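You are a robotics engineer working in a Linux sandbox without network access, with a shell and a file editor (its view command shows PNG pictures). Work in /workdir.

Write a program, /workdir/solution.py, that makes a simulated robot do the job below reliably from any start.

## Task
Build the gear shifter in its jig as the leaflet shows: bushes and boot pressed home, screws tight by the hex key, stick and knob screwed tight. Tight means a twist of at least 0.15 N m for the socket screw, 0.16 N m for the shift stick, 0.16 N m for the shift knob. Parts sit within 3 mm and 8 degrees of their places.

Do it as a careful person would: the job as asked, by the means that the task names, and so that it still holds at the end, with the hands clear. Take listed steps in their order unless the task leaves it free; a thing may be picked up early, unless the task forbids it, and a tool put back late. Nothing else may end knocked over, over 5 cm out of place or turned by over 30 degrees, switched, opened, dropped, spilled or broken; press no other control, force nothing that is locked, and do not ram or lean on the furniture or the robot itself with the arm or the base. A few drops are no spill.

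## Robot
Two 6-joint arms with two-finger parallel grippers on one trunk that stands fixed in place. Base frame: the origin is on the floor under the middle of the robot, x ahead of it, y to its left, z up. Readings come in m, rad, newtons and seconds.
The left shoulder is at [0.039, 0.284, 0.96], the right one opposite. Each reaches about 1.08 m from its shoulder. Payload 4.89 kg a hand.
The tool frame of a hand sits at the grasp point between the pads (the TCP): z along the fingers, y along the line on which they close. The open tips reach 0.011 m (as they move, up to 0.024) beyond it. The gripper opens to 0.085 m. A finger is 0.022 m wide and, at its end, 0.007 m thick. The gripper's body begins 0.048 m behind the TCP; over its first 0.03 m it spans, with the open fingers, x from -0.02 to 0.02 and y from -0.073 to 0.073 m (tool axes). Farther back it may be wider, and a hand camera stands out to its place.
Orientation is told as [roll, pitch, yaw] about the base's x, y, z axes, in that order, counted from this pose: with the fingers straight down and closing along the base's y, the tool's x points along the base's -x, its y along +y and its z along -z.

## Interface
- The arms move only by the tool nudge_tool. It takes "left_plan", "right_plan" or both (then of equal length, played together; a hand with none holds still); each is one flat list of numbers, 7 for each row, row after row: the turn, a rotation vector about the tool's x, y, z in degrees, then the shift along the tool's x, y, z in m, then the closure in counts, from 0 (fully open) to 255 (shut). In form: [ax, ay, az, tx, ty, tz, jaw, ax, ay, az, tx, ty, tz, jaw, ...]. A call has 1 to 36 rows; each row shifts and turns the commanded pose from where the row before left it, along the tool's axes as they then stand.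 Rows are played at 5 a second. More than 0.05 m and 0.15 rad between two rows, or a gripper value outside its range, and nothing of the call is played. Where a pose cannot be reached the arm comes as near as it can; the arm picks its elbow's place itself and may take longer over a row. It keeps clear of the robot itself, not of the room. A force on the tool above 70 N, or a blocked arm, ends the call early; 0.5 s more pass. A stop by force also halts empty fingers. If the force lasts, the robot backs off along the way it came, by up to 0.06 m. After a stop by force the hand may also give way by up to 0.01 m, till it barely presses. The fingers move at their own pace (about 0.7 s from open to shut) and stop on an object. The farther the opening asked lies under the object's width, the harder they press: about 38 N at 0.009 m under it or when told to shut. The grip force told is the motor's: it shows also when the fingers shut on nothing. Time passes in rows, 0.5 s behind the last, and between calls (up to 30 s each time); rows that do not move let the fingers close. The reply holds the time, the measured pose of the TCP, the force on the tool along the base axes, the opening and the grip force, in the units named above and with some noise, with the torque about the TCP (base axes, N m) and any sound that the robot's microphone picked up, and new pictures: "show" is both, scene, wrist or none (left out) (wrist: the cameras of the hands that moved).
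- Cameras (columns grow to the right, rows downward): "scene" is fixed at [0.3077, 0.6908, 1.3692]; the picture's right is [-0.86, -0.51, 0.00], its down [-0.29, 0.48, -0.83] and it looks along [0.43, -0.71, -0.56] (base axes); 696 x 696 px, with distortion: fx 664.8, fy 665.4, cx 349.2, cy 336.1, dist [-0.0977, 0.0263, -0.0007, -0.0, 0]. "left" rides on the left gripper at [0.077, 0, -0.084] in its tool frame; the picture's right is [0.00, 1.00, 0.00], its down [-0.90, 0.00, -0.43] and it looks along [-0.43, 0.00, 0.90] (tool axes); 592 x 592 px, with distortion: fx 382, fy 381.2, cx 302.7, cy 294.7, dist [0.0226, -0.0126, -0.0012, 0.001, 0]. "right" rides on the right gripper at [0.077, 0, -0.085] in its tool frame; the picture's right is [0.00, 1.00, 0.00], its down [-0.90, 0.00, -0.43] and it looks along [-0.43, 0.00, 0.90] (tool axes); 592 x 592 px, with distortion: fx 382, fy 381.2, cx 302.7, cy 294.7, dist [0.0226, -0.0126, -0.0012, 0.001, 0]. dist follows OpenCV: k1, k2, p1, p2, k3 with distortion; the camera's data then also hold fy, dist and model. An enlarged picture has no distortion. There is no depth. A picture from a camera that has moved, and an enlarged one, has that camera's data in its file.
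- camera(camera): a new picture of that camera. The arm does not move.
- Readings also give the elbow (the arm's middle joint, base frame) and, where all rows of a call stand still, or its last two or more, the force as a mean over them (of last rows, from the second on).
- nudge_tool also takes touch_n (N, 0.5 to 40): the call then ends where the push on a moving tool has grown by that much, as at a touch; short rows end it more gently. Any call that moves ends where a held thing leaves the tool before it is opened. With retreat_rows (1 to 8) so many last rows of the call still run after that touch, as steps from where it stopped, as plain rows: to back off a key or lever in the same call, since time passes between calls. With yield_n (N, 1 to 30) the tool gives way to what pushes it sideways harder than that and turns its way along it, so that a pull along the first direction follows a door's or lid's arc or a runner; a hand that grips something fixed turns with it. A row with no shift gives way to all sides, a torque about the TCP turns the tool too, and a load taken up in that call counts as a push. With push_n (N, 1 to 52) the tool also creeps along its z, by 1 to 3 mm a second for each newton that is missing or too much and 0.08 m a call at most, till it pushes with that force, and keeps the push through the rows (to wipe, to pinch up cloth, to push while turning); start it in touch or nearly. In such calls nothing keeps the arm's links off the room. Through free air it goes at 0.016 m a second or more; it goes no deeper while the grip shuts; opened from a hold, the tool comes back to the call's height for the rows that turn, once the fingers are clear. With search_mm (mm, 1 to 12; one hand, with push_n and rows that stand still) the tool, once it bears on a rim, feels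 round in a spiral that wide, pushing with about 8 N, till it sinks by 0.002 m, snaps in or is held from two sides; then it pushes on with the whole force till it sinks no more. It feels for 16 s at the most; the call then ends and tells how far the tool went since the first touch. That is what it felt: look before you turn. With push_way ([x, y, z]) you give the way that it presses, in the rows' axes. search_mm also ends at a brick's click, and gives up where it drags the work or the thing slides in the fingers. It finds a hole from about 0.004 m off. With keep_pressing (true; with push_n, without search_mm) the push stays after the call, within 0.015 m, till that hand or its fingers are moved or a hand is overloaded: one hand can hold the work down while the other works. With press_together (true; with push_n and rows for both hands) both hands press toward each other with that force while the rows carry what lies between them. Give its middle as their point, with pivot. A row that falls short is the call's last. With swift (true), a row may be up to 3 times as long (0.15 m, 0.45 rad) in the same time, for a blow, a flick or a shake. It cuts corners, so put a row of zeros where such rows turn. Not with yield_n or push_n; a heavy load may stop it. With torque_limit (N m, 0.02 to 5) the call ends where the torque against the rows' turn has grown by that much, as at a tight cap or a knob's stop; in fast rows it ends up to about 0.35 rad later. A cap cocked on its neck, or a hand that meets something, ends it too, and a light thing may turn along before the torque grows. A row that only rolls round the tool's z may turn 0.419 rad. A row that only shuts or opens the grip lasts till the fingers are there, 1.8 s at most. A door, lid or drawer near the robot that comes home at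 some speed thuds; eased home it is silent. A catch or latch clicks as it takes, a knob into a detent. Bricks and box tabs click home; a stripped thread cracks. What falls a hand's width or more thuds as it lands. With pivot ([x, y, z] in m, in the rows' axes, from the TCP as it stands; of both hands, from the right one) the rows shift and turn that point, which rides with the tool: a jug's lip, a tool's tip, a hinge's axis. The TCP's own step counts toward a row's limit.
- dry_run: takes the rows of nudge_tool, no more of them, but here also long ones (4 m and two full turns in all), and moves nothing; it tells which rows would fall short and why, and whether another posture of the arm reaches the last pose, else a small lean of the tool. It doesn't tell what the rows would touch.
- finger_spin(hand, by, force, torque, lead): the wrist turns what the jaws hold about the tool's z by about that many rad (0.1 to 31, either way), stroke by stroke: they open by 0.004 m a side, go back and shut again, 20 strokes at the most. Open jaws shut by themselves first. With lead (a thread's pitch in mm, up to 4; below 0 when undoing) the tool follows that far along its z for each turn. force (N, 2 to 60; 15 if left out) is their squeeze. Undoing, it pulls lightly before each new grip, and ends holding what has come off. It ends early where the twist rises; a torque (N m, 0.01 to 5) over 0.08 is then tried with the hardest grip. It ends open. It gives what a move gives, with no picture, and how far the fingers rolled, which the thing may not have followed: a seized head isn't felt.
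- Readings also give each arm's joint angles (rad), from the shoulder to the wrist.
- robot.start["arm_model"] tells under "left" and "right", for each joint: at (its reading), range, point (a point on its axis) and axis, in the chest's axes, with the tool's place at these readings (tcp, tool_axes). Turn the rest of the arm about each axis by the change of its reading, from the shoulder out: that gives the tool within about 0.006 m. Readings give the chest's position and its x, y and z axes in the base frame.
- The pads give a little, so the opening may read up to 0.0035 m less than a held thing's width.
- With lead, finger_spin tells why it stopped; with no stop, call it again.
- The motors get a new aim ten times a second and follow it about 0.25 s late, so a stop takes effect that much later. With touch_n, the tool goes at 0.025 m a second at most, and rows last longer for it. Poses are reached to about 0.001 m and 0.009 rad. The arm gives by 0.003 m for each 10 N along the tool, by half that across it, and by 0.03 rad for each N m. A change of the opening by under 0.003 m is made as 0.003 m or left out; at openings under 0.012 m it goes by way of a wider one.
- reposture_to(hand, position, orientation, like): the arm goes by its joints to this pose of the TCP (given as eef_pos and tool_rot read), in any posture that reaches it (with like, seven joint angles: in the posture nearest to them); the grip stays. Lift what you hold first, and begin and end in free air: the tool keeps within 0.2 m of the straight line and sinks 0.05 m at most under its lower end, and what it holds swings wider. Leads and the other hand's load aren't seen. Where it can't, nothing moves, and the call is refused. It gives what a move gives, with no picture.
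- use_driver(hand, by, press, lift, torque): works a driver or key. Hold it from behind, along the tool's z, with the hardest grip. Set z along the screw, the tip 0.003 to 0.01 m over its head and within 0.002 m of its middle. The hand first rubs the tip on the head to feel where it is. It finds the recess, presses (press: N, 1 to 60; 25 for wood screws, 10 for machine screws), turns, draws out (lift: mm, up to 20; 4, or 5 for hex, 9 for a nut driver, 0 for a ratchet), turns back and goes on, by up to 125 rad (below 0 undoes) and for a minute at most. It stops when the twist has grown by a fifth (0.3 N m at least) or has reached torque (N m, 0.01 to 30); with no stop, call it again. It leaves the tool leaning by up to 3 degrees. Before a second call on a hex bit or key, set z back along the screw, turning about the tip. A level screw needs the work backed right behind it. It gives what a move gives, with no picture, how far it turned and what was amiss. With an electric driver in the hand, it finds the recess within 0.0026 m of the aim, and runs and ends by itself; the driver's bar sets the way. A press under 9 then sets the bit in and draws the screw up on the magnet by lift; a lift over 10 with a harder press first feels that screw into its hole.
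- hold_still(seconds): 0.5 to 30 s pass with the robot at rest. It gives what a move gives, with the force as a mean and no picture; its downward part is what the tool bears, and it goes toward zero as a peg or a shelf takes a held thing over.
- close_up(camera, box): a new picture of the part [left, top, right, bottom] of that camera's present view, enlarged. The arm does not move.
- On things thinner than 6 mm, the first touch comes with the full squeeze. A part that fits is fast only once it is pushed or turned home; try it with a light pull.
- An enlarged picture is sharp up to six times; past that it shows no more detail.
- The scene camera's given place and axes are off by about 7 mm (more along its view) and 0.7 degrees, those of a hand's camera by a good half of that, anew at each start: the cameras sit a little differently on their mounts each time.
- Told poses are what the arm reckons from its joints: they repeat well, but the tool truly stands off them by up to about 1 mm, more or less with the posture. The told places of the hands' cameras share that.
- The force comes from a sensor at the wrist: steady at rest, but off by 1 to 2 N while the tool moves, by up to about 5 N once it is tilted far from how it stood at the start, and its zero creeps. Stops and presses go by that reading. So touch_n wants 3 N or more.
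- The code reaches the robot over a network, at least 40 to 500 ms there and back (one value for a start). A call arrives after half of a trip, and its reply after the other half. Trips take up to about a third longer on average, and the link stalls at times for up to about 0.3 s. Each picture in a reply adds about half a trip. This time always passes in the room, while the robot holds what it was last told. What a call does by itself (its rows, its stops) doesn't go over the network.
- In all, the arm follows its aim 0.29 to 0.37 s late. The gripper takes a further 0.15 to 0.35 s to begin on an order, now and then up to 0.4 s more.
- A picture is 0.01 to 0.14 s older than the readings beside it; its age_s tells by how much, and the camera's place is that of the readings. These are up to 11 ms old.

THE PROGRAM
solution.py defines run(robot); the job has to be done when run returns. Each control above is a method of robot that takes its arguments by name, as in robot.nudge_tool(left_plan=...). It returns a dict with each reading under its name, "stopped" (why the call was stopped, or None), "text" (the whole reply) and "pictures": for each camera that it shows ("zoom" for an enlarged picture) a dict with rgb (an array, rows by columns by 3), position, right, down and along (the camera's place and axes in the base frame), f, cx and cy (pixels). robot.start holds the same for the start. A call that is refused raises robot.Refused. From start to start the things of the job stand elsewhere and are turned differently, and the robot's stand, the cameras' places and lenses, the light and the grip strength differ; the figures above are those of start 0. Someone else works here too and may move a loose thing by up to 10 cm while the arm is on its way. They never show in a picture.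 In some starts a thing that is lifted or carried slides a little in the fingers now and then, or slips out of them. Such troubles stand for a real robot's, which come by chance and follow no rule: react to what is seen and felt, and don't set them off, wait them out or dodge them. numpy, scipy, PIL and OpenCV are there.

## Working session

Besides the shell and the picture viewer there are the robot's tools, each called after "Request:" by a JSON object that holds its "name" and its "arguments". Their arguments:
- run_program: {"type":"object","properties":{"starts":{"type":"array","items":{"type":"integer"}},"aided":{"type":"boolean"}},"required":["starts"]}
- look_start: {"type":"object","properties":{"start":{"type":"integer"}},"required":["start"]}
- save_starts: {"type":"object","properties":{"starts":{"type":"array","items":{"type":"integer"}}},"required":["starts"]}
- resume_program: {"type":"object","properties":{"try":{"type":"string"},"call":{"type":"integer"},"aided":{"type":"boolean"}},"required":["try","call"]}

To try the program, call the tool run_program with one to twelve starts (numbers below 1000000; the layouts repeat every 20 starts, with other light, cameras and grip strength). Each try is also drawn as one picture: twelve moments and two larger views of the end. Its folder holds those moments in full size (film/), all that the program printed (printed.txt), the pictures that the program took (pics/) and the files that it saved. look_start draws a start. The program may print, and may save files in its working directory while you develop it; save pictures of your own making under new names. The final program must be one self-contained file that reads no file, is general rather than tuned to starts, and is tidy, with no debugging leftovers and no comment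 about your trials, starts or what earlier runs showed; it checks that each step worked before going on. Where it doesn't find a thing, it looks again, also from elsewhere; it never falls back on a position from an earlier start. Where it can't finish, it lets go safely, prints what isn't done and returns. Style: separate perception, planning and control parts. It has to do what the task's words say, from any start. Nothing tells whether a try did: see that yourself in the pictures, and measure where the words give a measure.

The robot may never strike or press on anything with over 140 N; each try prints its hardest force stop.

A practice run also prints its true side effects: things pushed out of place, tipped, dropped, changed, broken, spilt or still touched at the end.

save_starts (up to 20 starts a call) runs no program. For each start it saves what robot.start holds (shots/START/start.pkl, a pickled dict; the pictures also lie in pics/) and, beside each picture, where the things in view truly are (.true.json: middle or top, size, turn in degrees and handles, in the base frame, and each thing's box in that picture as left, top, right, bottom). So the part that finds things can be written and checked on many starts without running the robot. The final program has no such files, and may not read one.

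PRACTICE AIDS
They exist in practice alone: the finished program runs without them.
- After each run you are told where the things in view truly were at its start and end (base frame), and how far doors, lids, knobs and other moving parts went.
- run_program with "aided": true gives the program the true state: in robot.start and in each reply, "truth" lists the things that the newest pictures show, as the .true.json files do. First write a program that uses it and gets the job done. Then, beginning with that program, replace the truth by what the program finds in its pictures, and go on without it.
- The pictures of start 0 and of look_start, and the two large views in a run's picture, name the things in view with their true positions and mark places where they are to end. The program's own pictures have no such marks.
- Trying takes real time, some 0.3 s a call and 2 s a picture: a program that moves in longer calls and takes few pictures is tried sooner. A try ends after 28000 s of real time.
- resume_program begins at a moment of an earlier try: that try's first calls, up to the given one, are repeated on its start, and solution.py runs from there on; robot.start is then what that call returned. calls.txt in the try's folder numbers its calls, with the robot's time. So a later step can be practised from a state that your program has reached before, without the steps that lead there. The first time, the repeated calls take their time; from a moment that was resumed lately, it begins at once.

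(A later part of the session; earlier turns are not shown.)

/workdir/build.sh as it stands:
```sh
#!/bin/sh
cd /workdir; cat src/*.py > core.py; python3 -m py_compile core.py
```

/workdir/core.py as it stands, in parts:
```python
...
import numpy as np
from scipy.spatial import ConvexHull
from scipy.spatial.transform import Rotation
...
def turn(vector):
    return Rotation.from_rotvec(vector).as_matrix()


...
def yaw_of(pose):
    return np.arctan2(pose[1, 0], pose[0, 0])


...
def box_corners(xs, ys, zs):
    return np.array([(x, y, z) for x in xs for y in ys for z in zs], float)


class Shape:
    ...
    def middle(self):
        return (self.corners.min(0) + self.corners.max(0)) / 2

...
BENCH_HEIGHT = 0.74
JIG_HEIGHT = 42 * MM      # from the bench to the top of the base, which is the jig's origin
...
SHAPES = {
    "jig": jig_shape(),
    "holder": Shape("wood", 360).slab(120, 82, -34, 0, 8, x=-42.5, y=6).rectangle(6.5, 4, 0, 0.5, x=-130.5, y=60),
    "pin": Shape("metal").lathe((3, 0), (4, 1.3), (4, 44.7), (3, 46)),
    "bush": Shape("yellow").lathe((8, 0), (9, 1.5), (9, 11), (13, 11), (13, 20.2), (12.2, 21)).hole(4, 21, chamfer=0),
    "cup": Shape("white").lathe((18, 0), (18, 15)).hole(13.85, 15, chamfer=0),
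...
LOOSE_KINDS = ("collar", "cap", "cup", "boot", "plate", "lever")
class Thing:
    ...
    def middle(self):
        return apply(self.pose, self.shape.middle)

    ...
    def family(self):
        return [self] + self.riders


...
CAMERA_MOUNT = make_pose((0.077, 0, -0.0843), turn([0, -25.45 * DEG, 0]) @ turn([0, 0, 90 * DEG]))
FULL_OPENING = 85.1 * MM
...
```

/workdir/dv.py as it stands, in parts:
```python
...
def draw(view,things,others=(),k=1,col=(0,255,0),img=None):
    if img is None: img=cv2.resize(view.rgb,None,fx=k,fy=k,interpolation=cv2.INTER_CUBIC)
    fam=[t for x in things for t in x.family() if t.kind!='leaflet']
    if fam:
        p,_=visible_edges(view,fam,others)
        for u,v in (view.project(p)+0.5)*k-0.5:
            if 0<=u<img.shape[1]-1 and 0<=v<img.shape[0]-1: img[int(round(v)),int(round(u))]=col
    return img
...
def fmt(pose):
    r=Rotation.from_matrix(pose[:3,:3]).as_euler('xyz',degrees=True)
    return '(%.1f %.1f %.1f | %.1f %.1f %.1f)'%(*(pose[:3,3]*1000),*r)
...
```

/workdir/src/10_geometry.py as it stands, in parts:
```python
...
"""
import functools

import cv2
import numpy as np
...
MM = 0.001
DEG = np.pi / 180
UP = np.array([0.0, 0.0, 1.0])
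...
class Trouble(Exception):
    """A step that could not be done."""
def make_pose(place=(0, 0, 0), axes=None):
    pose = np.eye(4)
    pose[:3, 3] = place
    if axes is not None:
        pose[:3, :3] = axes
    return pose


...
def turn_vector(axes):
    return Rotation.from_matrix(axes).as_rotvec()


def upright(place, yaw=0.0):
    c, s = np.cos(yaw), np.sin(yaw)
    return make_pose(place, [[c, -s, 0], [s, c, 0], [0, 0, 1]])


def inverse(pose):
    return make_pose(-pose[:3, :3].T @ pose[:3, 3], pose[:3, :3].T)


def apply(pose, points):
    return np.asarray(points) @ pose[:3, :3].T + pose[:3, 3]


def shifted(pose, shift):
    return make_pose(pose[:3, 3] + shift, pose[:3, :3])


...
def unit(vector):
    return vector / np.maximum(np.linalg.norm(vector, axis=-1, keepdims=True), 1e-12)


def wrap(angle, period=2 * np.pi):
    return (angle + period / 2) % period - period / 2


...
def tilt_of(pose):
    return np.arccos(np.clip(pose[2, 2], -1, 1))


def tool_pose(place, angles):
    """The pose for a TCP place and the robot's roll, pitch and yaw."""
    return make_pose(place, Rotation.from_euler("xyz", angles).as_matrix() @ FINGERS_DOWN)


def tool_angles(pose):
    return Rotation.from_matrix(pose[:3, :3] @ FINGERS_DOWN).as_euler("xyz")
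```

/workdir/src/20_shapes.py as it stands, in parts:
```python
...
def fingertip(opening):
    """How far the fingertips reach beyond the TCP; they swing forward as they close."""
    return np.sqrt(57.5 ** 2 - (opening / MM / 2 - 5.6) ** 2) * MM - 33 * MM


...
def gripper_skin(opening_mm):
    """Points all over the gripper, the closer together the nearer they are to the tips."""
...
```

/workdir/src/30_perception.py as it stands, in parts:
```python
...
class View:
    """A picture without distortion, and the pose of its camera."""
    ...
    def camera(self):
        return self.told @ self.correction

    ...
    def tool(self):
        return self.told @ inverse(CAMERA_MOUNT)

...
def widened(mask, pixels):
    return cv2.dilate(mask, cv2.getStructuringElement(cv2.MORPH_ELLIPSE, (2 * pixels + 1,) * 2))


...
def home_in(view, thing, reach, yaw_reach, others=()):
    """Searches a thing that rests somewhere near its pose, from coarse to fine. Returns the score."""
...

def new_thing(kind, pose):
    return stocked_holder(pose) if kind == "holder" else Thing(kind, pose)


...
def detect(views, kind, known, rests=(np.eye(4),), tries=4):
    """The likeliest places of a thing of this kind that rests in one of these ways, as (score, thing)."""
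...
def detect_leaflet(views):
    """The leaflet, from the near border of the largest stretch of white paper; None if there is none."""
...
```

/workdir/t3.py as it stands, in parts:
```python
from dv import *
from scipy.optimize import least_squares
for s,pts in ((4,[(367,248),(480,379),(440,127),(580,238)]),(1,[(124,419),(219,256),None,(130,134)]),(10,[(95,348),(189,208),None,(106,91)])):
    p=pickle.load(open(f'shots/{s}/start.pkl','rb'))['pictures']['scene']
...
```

```bash
cd /workdir && cat > src/40_planning.py <<'EOF'
# ======================================================================================
# Planning
# ======================================================================================

SHOULDERS = {"left": np.array([0.06, 0.42, 0.96]), "right": np.array([0.06, -0.42, 0.96])}
LONGEST_STRETCH = 0.803
WRIST_TURN_LIMIT = 2.92
MARGINS = np.array([1.0, 2.5, 4.5, 7.0, 10.0]) * MM
TIGHTNESS_COSTS = np.array([np.inf, 4.0, 1.6, 0.6, 0.2, 0.0])
LOOK_RISE = 60 * MM


def posture(side, poses):
    """For tool poses: the stretch from shoulder to wrist, the last joint's angle, and the arm's heading."""
    along = poses[..., :3, 2]
    wrist = poses[..., :3, 3] - 0.242 * along - SHOULDERS[side]
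    swing = np.arcsin(np.minimum(0.134 / np.hypot(wrist[..., 0], wrist[..., 1]), 1))
    heading = np.arctan2(wrist[..., 1], wrist[..., 0]) + (swing if side == "left" else -swing)
    across = np.stack([-np.sin(heading), np.cos(heading), 0 * heading], -1)
    outward = unit(np.cross(along, across))
    span = wrist - 0.1 * outward
    stretch = np.sqrt((span * span).sum(-1) - (span * across).sum(-1) ** 2)
    return stretch, np.arctan2((outward * poses[..., :3, 1]).sum(-1), -(outward * poses[..., :3, 0]).sum(-1)), heading


def posture_cost(side, poses, rise=0.0):
    """How awkward tool poses are, also when raised by so much; infinite where the arm can't take them."""
    raised = poses.copy()
    raised[..., 2, 3] += rise
    stretch, wrist_turn, _ = posture(side, poses)
    stretch = np.maximum(stretch, posture(side, raised)[0])
    lean = np.arccos(np.clip(-poses[..., 2, 2], -1, 1))
    cost = (np.maximum(stretch - 0.76, 0) / 0.04) ** 2 + 0.12 * wrist_turn ** 2 + (lean / (35 * DEG)) ** 2
    possible = (stretch < LONGEST_STRETCH) & (np.abs(wrist_turn) < WRIST_TURN_LIMIT) & (lean < 68 * DEG)
    return np.where(possible, cost, np.inf)


class Relief:
    """The heights of the things on the bench round a place, as a grid."""

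    def __init__(self, things, centre, half=0.3, cell=1.25 * MM):
        self.corner, self.cell = np.asarray(centre)[:2] - half, cell
        self.heights = np.full((int(2 * half / cell),) * 2, BENCH_HEIGHT, np.float32)
        self.grown = {}
        for thing in things:
            for solid in thing.shape.solids:
                self.add(thing.pose, solid)

    def add(self, pose, solid):
        cells = (apply(pose, solid.corners)[:, :2] - self.corner) / self.cell
        low = np.clip(np.floor(cells.min(0)), 0, len(self.heights)).astype(int)
        high = np.clip(np.ceil(cells.max(0)) + 1, 0, len(self.heights)).astype(int)
        x, y = np.meshgrid(*(self.corner[i] + self.cell * np.arange(low[i], high[i]) for i in (0, 1)), indexing="ij")
        top, bottom = np.full(x.shape, np.inf), np.full(x.shape, -np.inf)
        for plane in solid.planes @ inverse(pose) if x.size else ():
            level = -(plane[0] * x + plane[1] * y + plane[3]) / (plane[2] if abs(plane[2]) > 1e-6 else 1e-6)
            if plane[2] > -1e-6:
                top = np.minimum(top, level)
            else:
                bottom = np.maximum(bottom, level)
        window = self.heights[low[0]:high[0], low[1]:high[1]]
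        window[:] = np.maximum(window, np.where(top >= bottom, top, 0))

    def gaps(self, points, margin):
        """How far points are above whatever lies within the margin of them."""
        if margin not in self.grown:
            self.grown[margin] = widened(self.heights, max(1, round(margin / self.cell)))
        cells = np.clip(((points[..., :2] - self.corner) / self.cell + 0.5).astype(int), 0, len(self.heights) - 1)
        return points[..., 2] - self.grown[margin][cells[..., 0], cells[..., 1]]

    def tightness(self, poses, skin):
        """A cost for how little room the hand has in each of these poses; infinite where it would touch."""
        points = skin @ poses[:, :3, :3].transpose(0, 2, 1) + poses[:, None, :3, 3]
        near_tips, kept = skin[:, 2] > -20 * MM, np.zeros(len(poses), int)
        for level, margin in enumerate(MARGINS):
            free = kept == level
            kept[free] += (self.gaps(points[free], margin) > np.where(near_tips, 0.6 * MM, margin)).all(1)
        return TIGHTNESS_COSTS[kept]


class Grip(NamedTuple):
    """How a kind of thing is held, in mm along its axis."""
    width: float
    band: tuple      # the stretch of its side that the pads may hold
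    lowest: tuple    # choices for how far down the fingertips come, the best first


GRIPS = {
    "pin": Grip(8, (2, 44), (31.5, 27, 20)), "bush": Grip(26, (11, 20), (12.5, 9)),
    "cup": Grip(36, (0, 15), (6.2,)), "lever": Grip(14, (44, 88), (58, 70, 46)),
    "cap": Grip(36, (0, 14), (2, 4.5, 7)), "ring": Grip(34, (0, 5.5), (1,)),
    "collar": Grip(56, (0, 30), (12, 17, 22)), "plate": Grip(56, (0, 7.5), (1.2,)),
    "screw": Grip(13, (45, 52.5), (42, 44.5)), "boot": Grip(42, (0, 9), (1.5,)),
    "stick": Grip(18, (29, 72), (40, 52)), "knob": Grip(48, (16, 28), (8,)),
    "key": Grip(18, (125, 139), (116,)),
}


def approach_skin(width, gap):
    """The room that the gripper needs from open to shut on a thing of this width."""
    shut = gripper_skin(round(width) - 2)
    return np.vstack([gripper_skin(min(round(width + 2 * gap), 85)), shut[shut[:, 2] > 0]])


@functools.lru_cache(maxsize=None)
def grasps(kind, any_way):
    """Ways to hold a thing across its y axis, as (cost, the tool's pose in the thing's axes)."""
    grip, found = GRIPS[kind], []
    tip = fingertip(grip.width * MM) / MM
    pad = np.array([(x, 0, tip - back) for x in np.arange(-11, 11.5) for back in np.arange(38)])
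    for pitch in np.arange(-132, 133, 6) if any_way else np.arange(-60, 61, 6):
        axes = tool_pose((0, 0, 0), (0, pitch * DEG, 0))[:3, :3]
        spots = pad @ axes.T
        for rank, lowest in enumerate(grip.lowest):
            z = lowest - spots[:, 2].min()
            held = spots[(spots[:, 2] + z > grip.band[0]) & (spots[:, 2] + z < grip.band[1])]
            if len(held) < 20:
                continue
            tipward = np.sign(axes[0, 2])
            offsets = {held[:, 0].mean()}
            if any_way and abs(pitch) > 20:
                offsets |= {tipward * ((spots[:, 0] * tipward).max() - beyond) for beyond in (3, 5.5, 9)}
            for x in offsets:
                touching = np.count_nonzero(np.abs(held[:, 0] - x) < 3) / 6
                if touching > 2:
                    found.append((0.25 * rank + 4 / touching, make_pose(np.array([-x, 0, z]) * MM, axes)))
    return found


def likenesses(kind, pose):
    """The poses in which a thing looks as it does in this one, turned about its own axis."""
    angles = np.arange(0, 2 * np.pi, 10 * DEG) + np.arctan2(pose[2, 1], pose[2, 0]) * (tilt_of(pose) > 10 * DEG)
    if SHAPES[kind].period and kind != "lever":
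        angles = (0, np.pi)
    return np.array([pose @ upright((0, 0, 0), angle) for angle in angles])


def best_of(side, poses, skin, relief, rise):
    """The index and cost of the best among tool poses."""
    costs = posture_cost(side, poses, rise)
    possible = np.isfinite(costs)
    costs[possible] += relief.tightness(poses[possible], skin)
    return costs.argmin(), costs.min()


class Transfer(NamedTuple):
    """A way to move a thing: the hand, its poses at the pick and at the place, and the fingers' gap in mm."""
    cost: float
    side: str
    pick: np.ndarray
    place: np.ndarray
    gap: float


def plan_transfer(thing, goals, rise, others, sides=("left", "right"), goal_cost=None):
    """The best way to bring a thing to one of the goal poses in one grasp, or None.

    rise is how far above the goal it has to come in. goal_cost adds a cost for tool poses at the goal.
    """
    starts = likenesses(thing.kind, thing.pose)
    at_start, at_goal = Relief(others, thing.middle), Relief(others, goals[0][:3, 3])
    keyed, best = thing.kind == "lever", None
    for side in sides:
        for gap, narrow in ((6, 0.0), (3.5, 0.8)):
            skin = approach_skin(GRIPS[thing.kind].width, gap)
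            for cost, grasp in grasps(thing.kind, tilt_of(thing.pose) > 25 * DEG):
                picks = starts @ grasp
                places = goals[None] @ (inverse(thing.pose) @ picks)[:, None] if keyed else (goals @ grasp)[None]
                pick_costs = posture_cost(side, picks, LOOK_RISE) + np.where(np.abs(picks[:, 2, 1]) < 0.25, 0, np.inf)
                place_costs = posture_cost(side, places, rise)
                if cost + narrow + (pick_costs + place_costs.min(1)).min() >= (best.cost if best else np.inf):
                    continue
                for costs, poses, relief in ((pick_costs, picks, at_start), (place_costs, places, at_goal)):
                    possible = np.isfinite(costs)
                    costs[possible] += relief.tightness(poses[possible], skin)
                if goal_cost:
                    place_costs += goal_cost(side, places)
                totals = cost + narrow + pick_costs + place_costs.min(1)
                i = totals.argmin()
                if totals[i] < (best.cost if best else np.inf):
                    row = i if keyed else 0
                    best = Transfer(totals[i], side, picks[i], places[row, place_costs[row].argmin()], gap)
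    return best


def between(side, start, end, shares):
    """Poses on the way between two, turned so that the last joint stays within its range."""
    angles = []
    for pose in (start, end):
        roll, pitch, yaw = tool_angles(pose)
        _, wrist_turn, heading = posture(side, pose)
        guess = heading + wrist_turn
        angles.append(np.array([roll, pitch, guess + wrap(yaw - guess)]))
    return [tool_pose(start[:3, 3] + share * (end[:3, 3] - start[:3, 3]), angles[0] + share * (angles[1] - angles[0]))
            for share in shares]


def leg(side, start, end, step, turn_step):
    """The rows' poses for a move that starts and ends gently."""
    half = between(side, start, end, (0.5,))[0]
    angle = sum(np.linalg.norm(turn_vector(pose[:3, :3].T @ half[:3, :3])) for pose in (start, end))
    count = max(np.linalg.norm(end[:3, 3] - start[:3, 3]) / step, angle / turn_step)
    if count < 0.02:
        return []
    paces = np.ones(int(np.ceil(count)) + 1)
    paces[[0, -1]] = 0.5
    return between(side, start, end, np.cumsum(paces) / paces.sum())


def within_reach(side, pose):
    """The pose, drawn in towards the shoulder as far as the arm needs it."""
    for _ in range(4):
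        stretch, _, heading = posture(side, pose)
        excess = max(stretch - LONGEST_STRETCH - 4 * MM, 0)
        pose = shifted(pose, -excess * np.array([np.cos(heading), np.sin(heading), 0]))
    return pose


def plan_route(side, start, end, skin, others, step=0.04):
    """Poses that lead straight up, across above everything, and straight down to the end."""
    relief = Relief(others, (0.8, 0), 0.75, 4 * MM)
    for margin in (16 * MM, 8 * MM, 4 * MM):
        for extra in np.arange(0, 0.3, 0.015):
            height = max(start[2, 3], end[2, 3]) + extra
            up, over = (shifted(pose, (height - pose[2, 3]) * UP) for pose in (start, end))
            probes = np.array([within_reach(side, pose) for a, b in ((start, up), (up, over), (over, end))
                               for pose in leg(side, a, b, 0.012, 0.06)] + [end])
            astray = [min(np.abs(pose - shifted(base, (pose[2, 3] - base[2, 3]) * UP))[:3].max()
                          for base in (start, end)) > 1.5 * MM for pose in probes]
            points = skin @ probes[astray, :3, :3].transpose(0, 2, 1) + probes[astray, None, :3, 3]
            if (relief.gaps(points, margin) > margin).all():
                return [within_reach(side, pose) for a, b in ((start, up), (up, over), (over, end))
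                        for pose in leg(side, a, b, step, 0.13)]
    raise Trouble("no free way for the arm")


def viewpoints(side, point, distance, others, count):
    """Tool poses, as unlike each other as may be, from which the hand's camera sees a point."""
    sight = CAMERA_MOUNT[:3, 3] + distance * np.array([-np.sin(16 * DEG), 0, np.cos(16 * DEG)])
    heading = posture(side, tool_pose(point, (0, 0, 0)))[2]
    poses = np.array([tool_pose((0, 0, 0), (0, pitch * DEG, heading + yaw * DEG))
                      for pitch in range(-36, 37, 12) for yaw in range(-150, 151, 25)])
    poses[:, :3, 3] = point - poses[:, :3, :3] @ sight
    relief, skin = Relief(others, point, 0.5, 4 * MM), gripper_skin(85)
    costs = posture_cost(side, poses)
    free = (relief.gaps(skin @ poses[:, :3, :3].transpose(0, 2, 1) + poses[:, None, :3, 3], 20 * MM) > 20 * MM).all(1)
    poses, costs = poses[free & np.isfinite(costs)], costs[free & np.isfinite(costs)]
    chosen = [costs.argmin()] if len(poses) else []
    while 0 < len(chosen) < min(count, len(poses)):
        sights = poses[:, :3, :3] @ CAMERA_MOUNT[:3, 2]
        unlike = np.min([np.linalg.norm(sights - sights[i], axis=1)
                         + 0.3 * np.linalg.norm(poses[:, :3, 1] - poses[i, :3, 1], axis=1) for i in chosen], axis=0)
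        chosen.append((unlike - 0.05 * costs).argmax())
    return sorted(poses[chosen], key=lambda pose: posture(side, pose)[1])


EOF
cat > src/50_control.py <<'EOF'
# ======================================================================================
# Control
# ======================================================================================

JAW_OPENINGS = np.array([0, 8.3, 18.4, 35.2, 52.5, 68.5, 85.1]) * MM
JAW_COUNTS = (255, 230, 200, 150, 100, 50, 0)
GIVE_PER_NEWTON = 0.3 * MM
PARKING = {"left": (0.42, 0.46, 1.08), "right": (0.42, -0.46, 1.08)}


class Arm:
    """One arm with its gripper and camera. Poses are in the frame in which its camera's place is told."""

    def __init__(self, robot, side):
        self.robot, self.side = robot, side
        self.shift, self.twist, self.correction = np.zeros(3), np.eye(3), np.eye(4)
        self.jaw, self.load, self.hold = 0, None, None
        self.note(robot.start)
        self.lens = {key: robot.start["pictures"][side][key] for key in ("f", "cx", "cy")}
        self.picture_size = len(robot.start["pictures"][side]["rgb"])
        self.view_of(robot.start["pictures"][side])

    def note(self, reply):
        self.told = tool_pose(reply[self.side + "_eef_pos"], reply[self.side + "_tool_rot"])
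        self.force = np.array(reply[self.side + "_contact_force"], float)
        self.torque = np.array(reply[self.side + "_wrist_torque"], float)
        self.opening, self.stopped = float(reply[self.side + "_opening"]), reply.get("stopped")
        self.carry_load()

    def carry_load(self):
        if self.load is not None:
            self.load.pose = self.pose @ self.hold

    @property
    def pose(self):
        return make_pose(self.told[:3, 3] + self.shift, self.twist @ self.told[:3, :3])

    def view_of(self, picture):
        view = View(picture, self.correction, self.side, self.opening)
        self.shift, self.twist = view.tool[:3, 3] - self.told[:3, 3], view.tool[:3, :3] @ self.told[:3, :3].T
        self.carry_load()
        return view

    def look(self):
        reply = self.robot.camera(camera=self.side)
        return self.view_of(reply["pictures"][self.side])

    def close_up(self, points):
        """An enlarged picture that takes in these points."""
        local = apply(inverse(self.pose @ CAMERA_MOUNT @ self.correction), points)
        pixels = self.lens["f"] * local[:, :2] / local[:, 2:] + (self.lens["cx"], self.lens["cy"])
        low, high = (np.clip(bound, 0, self.picture_size) for bound in (pixels.min(0), pixels.max(0)))
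        size = int(np.clip((high - low).max(), 100, self.picture_size))
        left, top = np.clip((low + high - size) / 2, 0, self.picture_size - size).astype(int).tolist()
        reply = self.robot.close_up(camera=self.side, box=[left, top, left + size, top + size])
        return self.view_of(reply["pictures"]["zoom"])

    def play(self, poses, rest=0, **options):
        """Moves through the poses, then stands for so many rows. Tells whether nothing stopped it."""
        rows, last = [], self.pose
        for pose in poses:
            step, last = inverse(last) @ pose, pose
            rows.append([*(turn_vector(step[:3, :3]) / DEG), *step[:3, 3], self.jaw])
        rows += [[0] * 6 + [self.jaw]] * max(rest, not rows)
        for first in range(0, len(rows), 36):
            plan = np.ravel(rows[first:first + 36]).astype(float).tolist()
            self.note(self.robot.nudge_tool(**{self.side + "_plan": plan}, **options))
            if self.stopped:
                return False
        return True

    def slide(self, pose, step=0.02, rest=0, **options):
        return self.play(leg(self.side, self.pose, pose, step, 0.1), rest, **options)

    def skin(self):
        """Points all over the hand and what it holds."""
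        skin = gripper_skin(round(max(self.opening, np.interp(-self.jaw, -np.array(JAW_COUNTS), JAW_OPENINGS)) / MM))
        return skin if self.load is None else np.vstack([skin, apply(self.hold, self.load.shape.corners)])

    def travel(self, pose, others, rest=1):
        """Goes to a pose over the other things."""
        step = 0.04 if self.load is None else 0.03
        return self.play(plan_route(self.side, self.pose, pose, self.skin(), others, step), rest)

    def settle(self, pose, tolerance=0.3 * MM):
        """Works the tool onto a pose against the joints' friction."""
        for _ in range(4):
            miss = inverse(self.pose) @ pose
            if np.linalg.norm(miss[:3, 3]) < tolerance and np.linalg.norm(turn_vector(miss[:3, :3])) < 0.5 * DEG:
                break
            self.slide(pose)

    def set_jaws(self, opening):
        """The opening that the next moves will ask for."""
        self.jaw = int(round(np.interp(opening, JAW_OPENINGS, JAW_COUNTS)))

    def move_jaws(self, opening):
        self.set_jaws(opening)
        self.play([], rest=2)


EOF
python3 - <<'EOF'
s=open('/workdir/src/10_geometry.py').read()
s=s.replace("import functools\n","import functools\nfrom typing import NamedTuple\n")
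open('/workdir/src/10_geometry.py','w').write(s)
s=open('/workdir/src/50_control.py').read()
s=s.replace("np.interp(-self.jaw, -np.array(JAW_COUNTS), JAW_OPENINGS)","np.interp(self.jaw, JAW_COUNTS[::-1], JAW_OPENINGS[::-1])")
open('/workdir/src/50_control.py','w').write(s)
EOF
./build.sh; cat > t5.py <<'EOF'
from dv import *
for s in range(20):
    st=pickle.load(open(f'shots/{s}/start.pkl','rb'))
    o=[]
    for side in('left','right'):
        P=tool_pose(st[side+'_eef_pos'],st[side+'_tool_rot'])
        v=View(st['pictures'][side])
        o.append((np.round(posture(side,P),3).tolist(),st[side+'_joint angles'][6],np.round(np.array(st['arm_model'][side]['point'][0])+st['chest position'],4).tolist(),((v.tool[:3,3]-P[:3,3])*1000).round(1).tolist()))
    if s<6: print(s,o)
import pickle
for n,kw,q,dt in pickle.load(open('runs/005_start2/log.pkl','rb')):
    if n=='nudge_tool':
        P=tool_pose(q['right_eef_pos'],q['right_tool_rot']); j=q['right_joint angles']
        print(np.round(posture('right',P),3), j[6], j[0], round(np.sqrt(.425**2+.392**2+2*.425*.392*np.cos(j[3])),3), np.round(q['right_tool_rot'],2))
EOF
python3 t5.py
```

```text
0 [([0.613, -0.153, -0.153], 0.152, [0.0599, 0.4202, 0.9601], [0.5, 0.3, -0.0]), ([0.53, 0.019, 0.019], 0.017, [0.0599, -0.4198, 0.9601], [-0.6, 0.4, 0.2])]
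1 [([0.615, -0.307, -0.307], 0.307, [0.06, 0.4199, 0.9601], [0.8, -0.1, 0.0]), ([0.583, -0.241, -0.241], -0.241, [0.06, -0.4201, 0.9601], [0.8, 0.8, -0.2])]
2 [([0.522, -0.217, -0.217], 0.216, [0.0603, 0.4199, 0.9601], [0.8, -0.2, 0.1]), ([0.518, 0.037, 0.034], 0.037, [0.0603, -0.4201, 0.9601], [0.5, 1.2, 0.2])]
3 [([0.602, -0.174, -0.174], 0.175, [0.06, 0.42, 0.9602], [0.2, -0.8, 0.2]), ([0.575, -0.103, -0.103], -0.101, [0.06, -0.42, 0.9602], [1.1, -0.1, 0.4])]
4 [([0.574, -0.309, -0.309], 0.309, [0.0599, 0.4201, 0.9601], [-0.5, 0.5, -0.1]), ([0.51, 0.022, 0.022], 0.023, [0.0599, -0.4199, 0.9601], [-0.4, -0.6, -0.0])]
5 [([0.541, -0.264, -0.266], 0.265, [0.06, 0.4199, 0.9599], [0.3, 0.6, -0.3]), ([0.495, -0.156, -0.154], -0.154, [0.06, -0.4201, 0.9599], [-0.9, 1.4, -0.1])]
[ 0.403 -0.196 -0.252] -0.195 -0.251 0.403 [-0.  -0.7  0. ]
[ 0.556 -1.539 -0.544] -1.539 -0.545 0.556 [-0.  -0.7  1. ]
[0.629 1.278 0.108] 1.278 0.108 0.629 [ 0.   -0.5  -1.21]
[ 0.787 -0.141 -0.146] -0.141 -0.147 0.788 [0.  0.3 0. ]
[ 0.416 -0.049 -0.069] -0.049 -0.068 0.416 [-0.  -0.8  0. ]
[ 0.587 -1.281 -0.314] -1.283 -0.314 0.588 [ 0.  -0.5  1. ]
[0.647 0.065 0.065] 0.066 0.065 0.647 [ 0.  -0.2 -0. ]
[0.6   0.314 0.312] 0.312 0.312 0.6 [-0. -0. -0.]
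[0.6   0.313 0.311] 0.312 0.311 0.6 [-0. -0. -0.]
[ 0.601 -1.266  0.308] -1.265 0.309 0.601 [ 0.   -0.    1.57]
[ 0.601 -1.265  0.308] -1.265 0.309 0.602 [ 0.   -0.    1.57]
```

```bash
cd /workdir && sed -i 's/guess = heading + wrist_turn/guess = heading - wrist_turn/' src/40_planning.py && cat > src/60_job.py <<'EOF'
# ======================================================================================
# The job
# ======================================================================================

SURVEY_PLACES = {"left": ((0.77, 0.10), (0.77, 0.36)), "right": ((0.77, -0.38), (0.77, -0.12))}
ON_BENCH = (3, 3, 0.3, 0.05, 0.05, 4)
IN_HOLDER = (1, 1, 0.3, 0.5, 0.5, 3)


class Workplace:
    """The arms, and what is known of the things on the bench."""

    def __init__(self, robot):
        self.robot, self.things = robot, []
        self.arms = {side: Arm(robot, side) for side in SHOULDERS}
        self.jig = self.holder = None

    def others(self, *without):
        return [thing for top in self.things for thing in top.family() if thing not in without]

    def park(self, side):
        arm = self.arms[side]
        place = tool_pose(PARKING[side], (0, 0, 0))
        if np.linalg.norm(arm.pose[:3, 3] - place[:3, 3]) > 0.02:
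            arm.travel(place, self.others(arm.load), rest=0)

    def use(self, side):
        """The arm of that side, with the other one out of the way."""
        self.park("left" if side == "right" else "right")
        return self.arms[side]

    def overview(self, shift=(0, 0)):
        """Pictures of the whole bench from above."""
        views = []
        for stop in range(2):
            for side in sorted(self.arms, key=lambda side: -abs(SURVEY_PLACES[side][stop][1])):
                arm = self.arms[side]
                arm.set_jaws(FULL_OPENING)
                place = tool_pose((*np.add(SURVEY_PLACES[side][stop], shift), 1.14), (0, -6 * DEG, 0))
                arm.travel(within_reach(side, place), self.others(arm.load))
                views.append(arm.look())
        return views

    def survey(self):
        views = self.overview()
        leaflet = detect_leaflet(views)
        self.things += [leaflet] if leaflet else []
        for kind in ("jig", "holder") + LOOSE_KINDS:
            finds = detect(views, kind, self.others())
            if kind == "lever":
                finds += detect(views, kind, self.others(), SHAPES[kind].toppled_poses)
            score, thing = max(finds, key=lambda find: find[0])
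            print(kind, round(score, 2), thing.middle.round(3))
            self.things.append(thing)
        self.jig, self.holder = (next(t for t in self.things if t.kind == kind) for kind in ("jig", "holder"))

    def calibrate(self, side):
        """Finds how the hand's camera sits on its mount, from pictures of the jig from several sides."""
        arm, views = self.use(side), []
        for pose in viewpoints(side, self.jig.pose[:3, 3], 0.2, self.others(), 5):
            arm.travel(pose, self.others(), rest=2)
            views.append(arm.close_up(apply(self.jig.pose, box_corners((-85, 85), (-45, 45), (-22, 0)) * MM)))
        arm.correction = calibrated(views, self.jig, self.others())


EOF
python3 - <<'EOF'
s=open('/workdir/src/30_perception.py').read()
s=s.replace('''def new_thing(''','''def calibrated(views, jig, others):
    """The correction of a camera's pose under which all its views of the jig agree. Leaves the jig there."""
    level = upright((*jig.pose[:2, 3], BENCH_HEIGHT + JIG_HEIGHT), yaw_of(jig.pose))
    seen = []
    for view in views:
        jig.pose = level
        home_in(view, jig, 20 * MM, 4 * DEG, others)
        support = refine([view], jig, (5, 5, 5, 1, 1, 1), others, spreads=(4, 4, 3, 3, 2, 1.5, 1))
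        if support > 0.3:
            seen.append((view, inverse(view.camera) @ jig.pose))
    if len(seen) < 3:
        raise Trouble("the jig can't be made out")
    marks = box_corners((-40, 40), (-30, 30), (-20, 0)) * MM

    def poses(x):
        return make_pose(x[:3] * MM, turn(x[3:6] * DEG)), level @ make_pose(x[6:9] * MM, turn(x[9:] * DEG))

    def misses(x):
        correction, pose = poses(x)
        gaps = [apply(view.told @ correction @ local, marks) - apply(pose, marks) for view, local in seen]
        return np.append(np.ravel(gaps) / (0.5 * MM), x / (3, 3, 4, 0.6, 0.6, 0.6, 50, 50, 0.8, 0.1, 0.1, 10))

    correction, jig.pose = poses(least_squares(misses, np.zeros(12), loss="soft_l1").x)
    return correction


def new_thing(''')
open('/workdir/src/30_perception.py','w').write(s)
s=open('/workdir/src/10_geometry.py').read()
s=s.replace("from scipy.spatial import","from scipy.optimize import least_squares\nfrom scipy.spatial import")
open('/workdir/src/10_geometry.py','w').write(s)
EOF
./build.sh; cat > dev.py <<'EOF'
"""dev harness: logs calls and fits"""
import sys, time, pickle, os, traceback
import numpy as np, cv2
from PIL import Image
import core as C
from dv import draw, fmt
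np.set_printoptions(precision=2,suppress=True,linewidth=200)
class Rec:
    def __init__(s,robot,n0=0): s.r=robot; s.start=robot.start; s.Refused=robot.Refused; s.n=n0; s.t=0; s.truth=None; s.last=None
    def __getattr__(s,name):
        def f(**kw):
            r=getattr(s.r,name)(**kw); s.n+=1; s.last=r
            s.t=r.get('time_s',s.t)
            if r.get('truth'): s.truth=r['truth']
            side='left' if ('left_plan' in kw or kw.get('hand')=='left') else 'right'
            if name in('camera','close_up'): print('  #%d %s %s'%(s.n,name,kw.get('camera')))
            else:
                plan=kw.get(side+'_plan'); o={k:v for k,v in kw.items() if not k.endswith('_plan')}
                d=''
                if plan is not None:
                    p=np.reshape(plan,(-1,7)); d='%dr j%d'%(len(p),p[-1,6])
                txt=r.get('text','')
                extra=' | '.join(l for l in txt.split('\n') if not any(l.startswith(k) for k in('left_','right_','time_s','chest')) and l.strip())
                print('  #%d t%.1f %s %s %s -> %s %s F%s T%s o%.1f g%.0f %s'%(s.n,s.t,side[0].upper(),d or name,o or '',(np.array(r[side+'_eef_pos'])*1000).round(1),np.degrees(r[side+'_tool_rot']).round(1),np.round(r[side+'_contact_force'],1),np.round(r[side+'_wrist_torque'],2),r[side+'_opening']*1000,r[side+'_grip_force'],extra[:400]))
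            return r
        return f
REC=[None]
def start(robot,overlays=True,n0=0):
    sys.stdout=open('log.txt','w',buffering=1)
    r=Rec(robot,n0); REC[0]=r
    orig=C.refine
    def refine(views,thing,*a,**k):
        before=thing.pose
        s=orig(views,thing,*a,**k)
        print('    fit %s %.2f %s moved %s'%(thing.kind,s,fmt(thing.pose),((C.apply(thing.pose,thing.shape.middle)-C.apply(before,thing.shape.middle))*1000).round(2)))
        if overlays:
            os.makedirs('ov',exist_ok=True)
            others=k.get('others',a[1] if len(a)>1 else ())
            v=views[-1]
            if not hasattr(v,'img'): v.img=v.rgb.copy(); v.n=r.n; v.k=len(os.listdir('ov'))
            draw(v,[thing],others,img=v.img,col=(255,0,255) if thing.kind=='jig' else (0,255,0))
            Image.fromarray(v.img).save('ov/%04d_%03d.jpg'%(v.n,v.k),quality=92)
        return s
    C.refine=refine
    return r
def save(job,name):
    robot=job.robot
    job.robot=None
    for a in job.arms.values(): a.robot=None
    pickle.dump((job,robot.n),open(name+'.pkl','wb'))
    job.robot=robot
    for a in job.arms.values(): a.robot=robot
    print('== saved',name,'at call',robot.n,'cpu %.0f'%time.process_time())
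def load(path,robot):
    job,n=pickle.load(open(path,'rb'))
    robot.n=n; job.robot=robot
    for a in job.arms.values(): a.robot=robot
    for t in job.others(): t.shape=C.SHAPES[t.kind]
    return job
EOF
cat > solution.py <<'EOF'
import sys; sys.path.insert(0,'/workdir')
import dev, core as C, numpy as np
from dv import fmt
def run(robot):
    robot=dev.start(robot)
    job=C.Workplace(robot)
    job.survey()
    for side in ('left','right'):
        job.calibrate(side)
        print('calib',side,fmt(job.arms[side].correction),'jig',fmt(job.jig.pose))
    dev.save(job,'calib')
EOF
```

```text
(no output)
```

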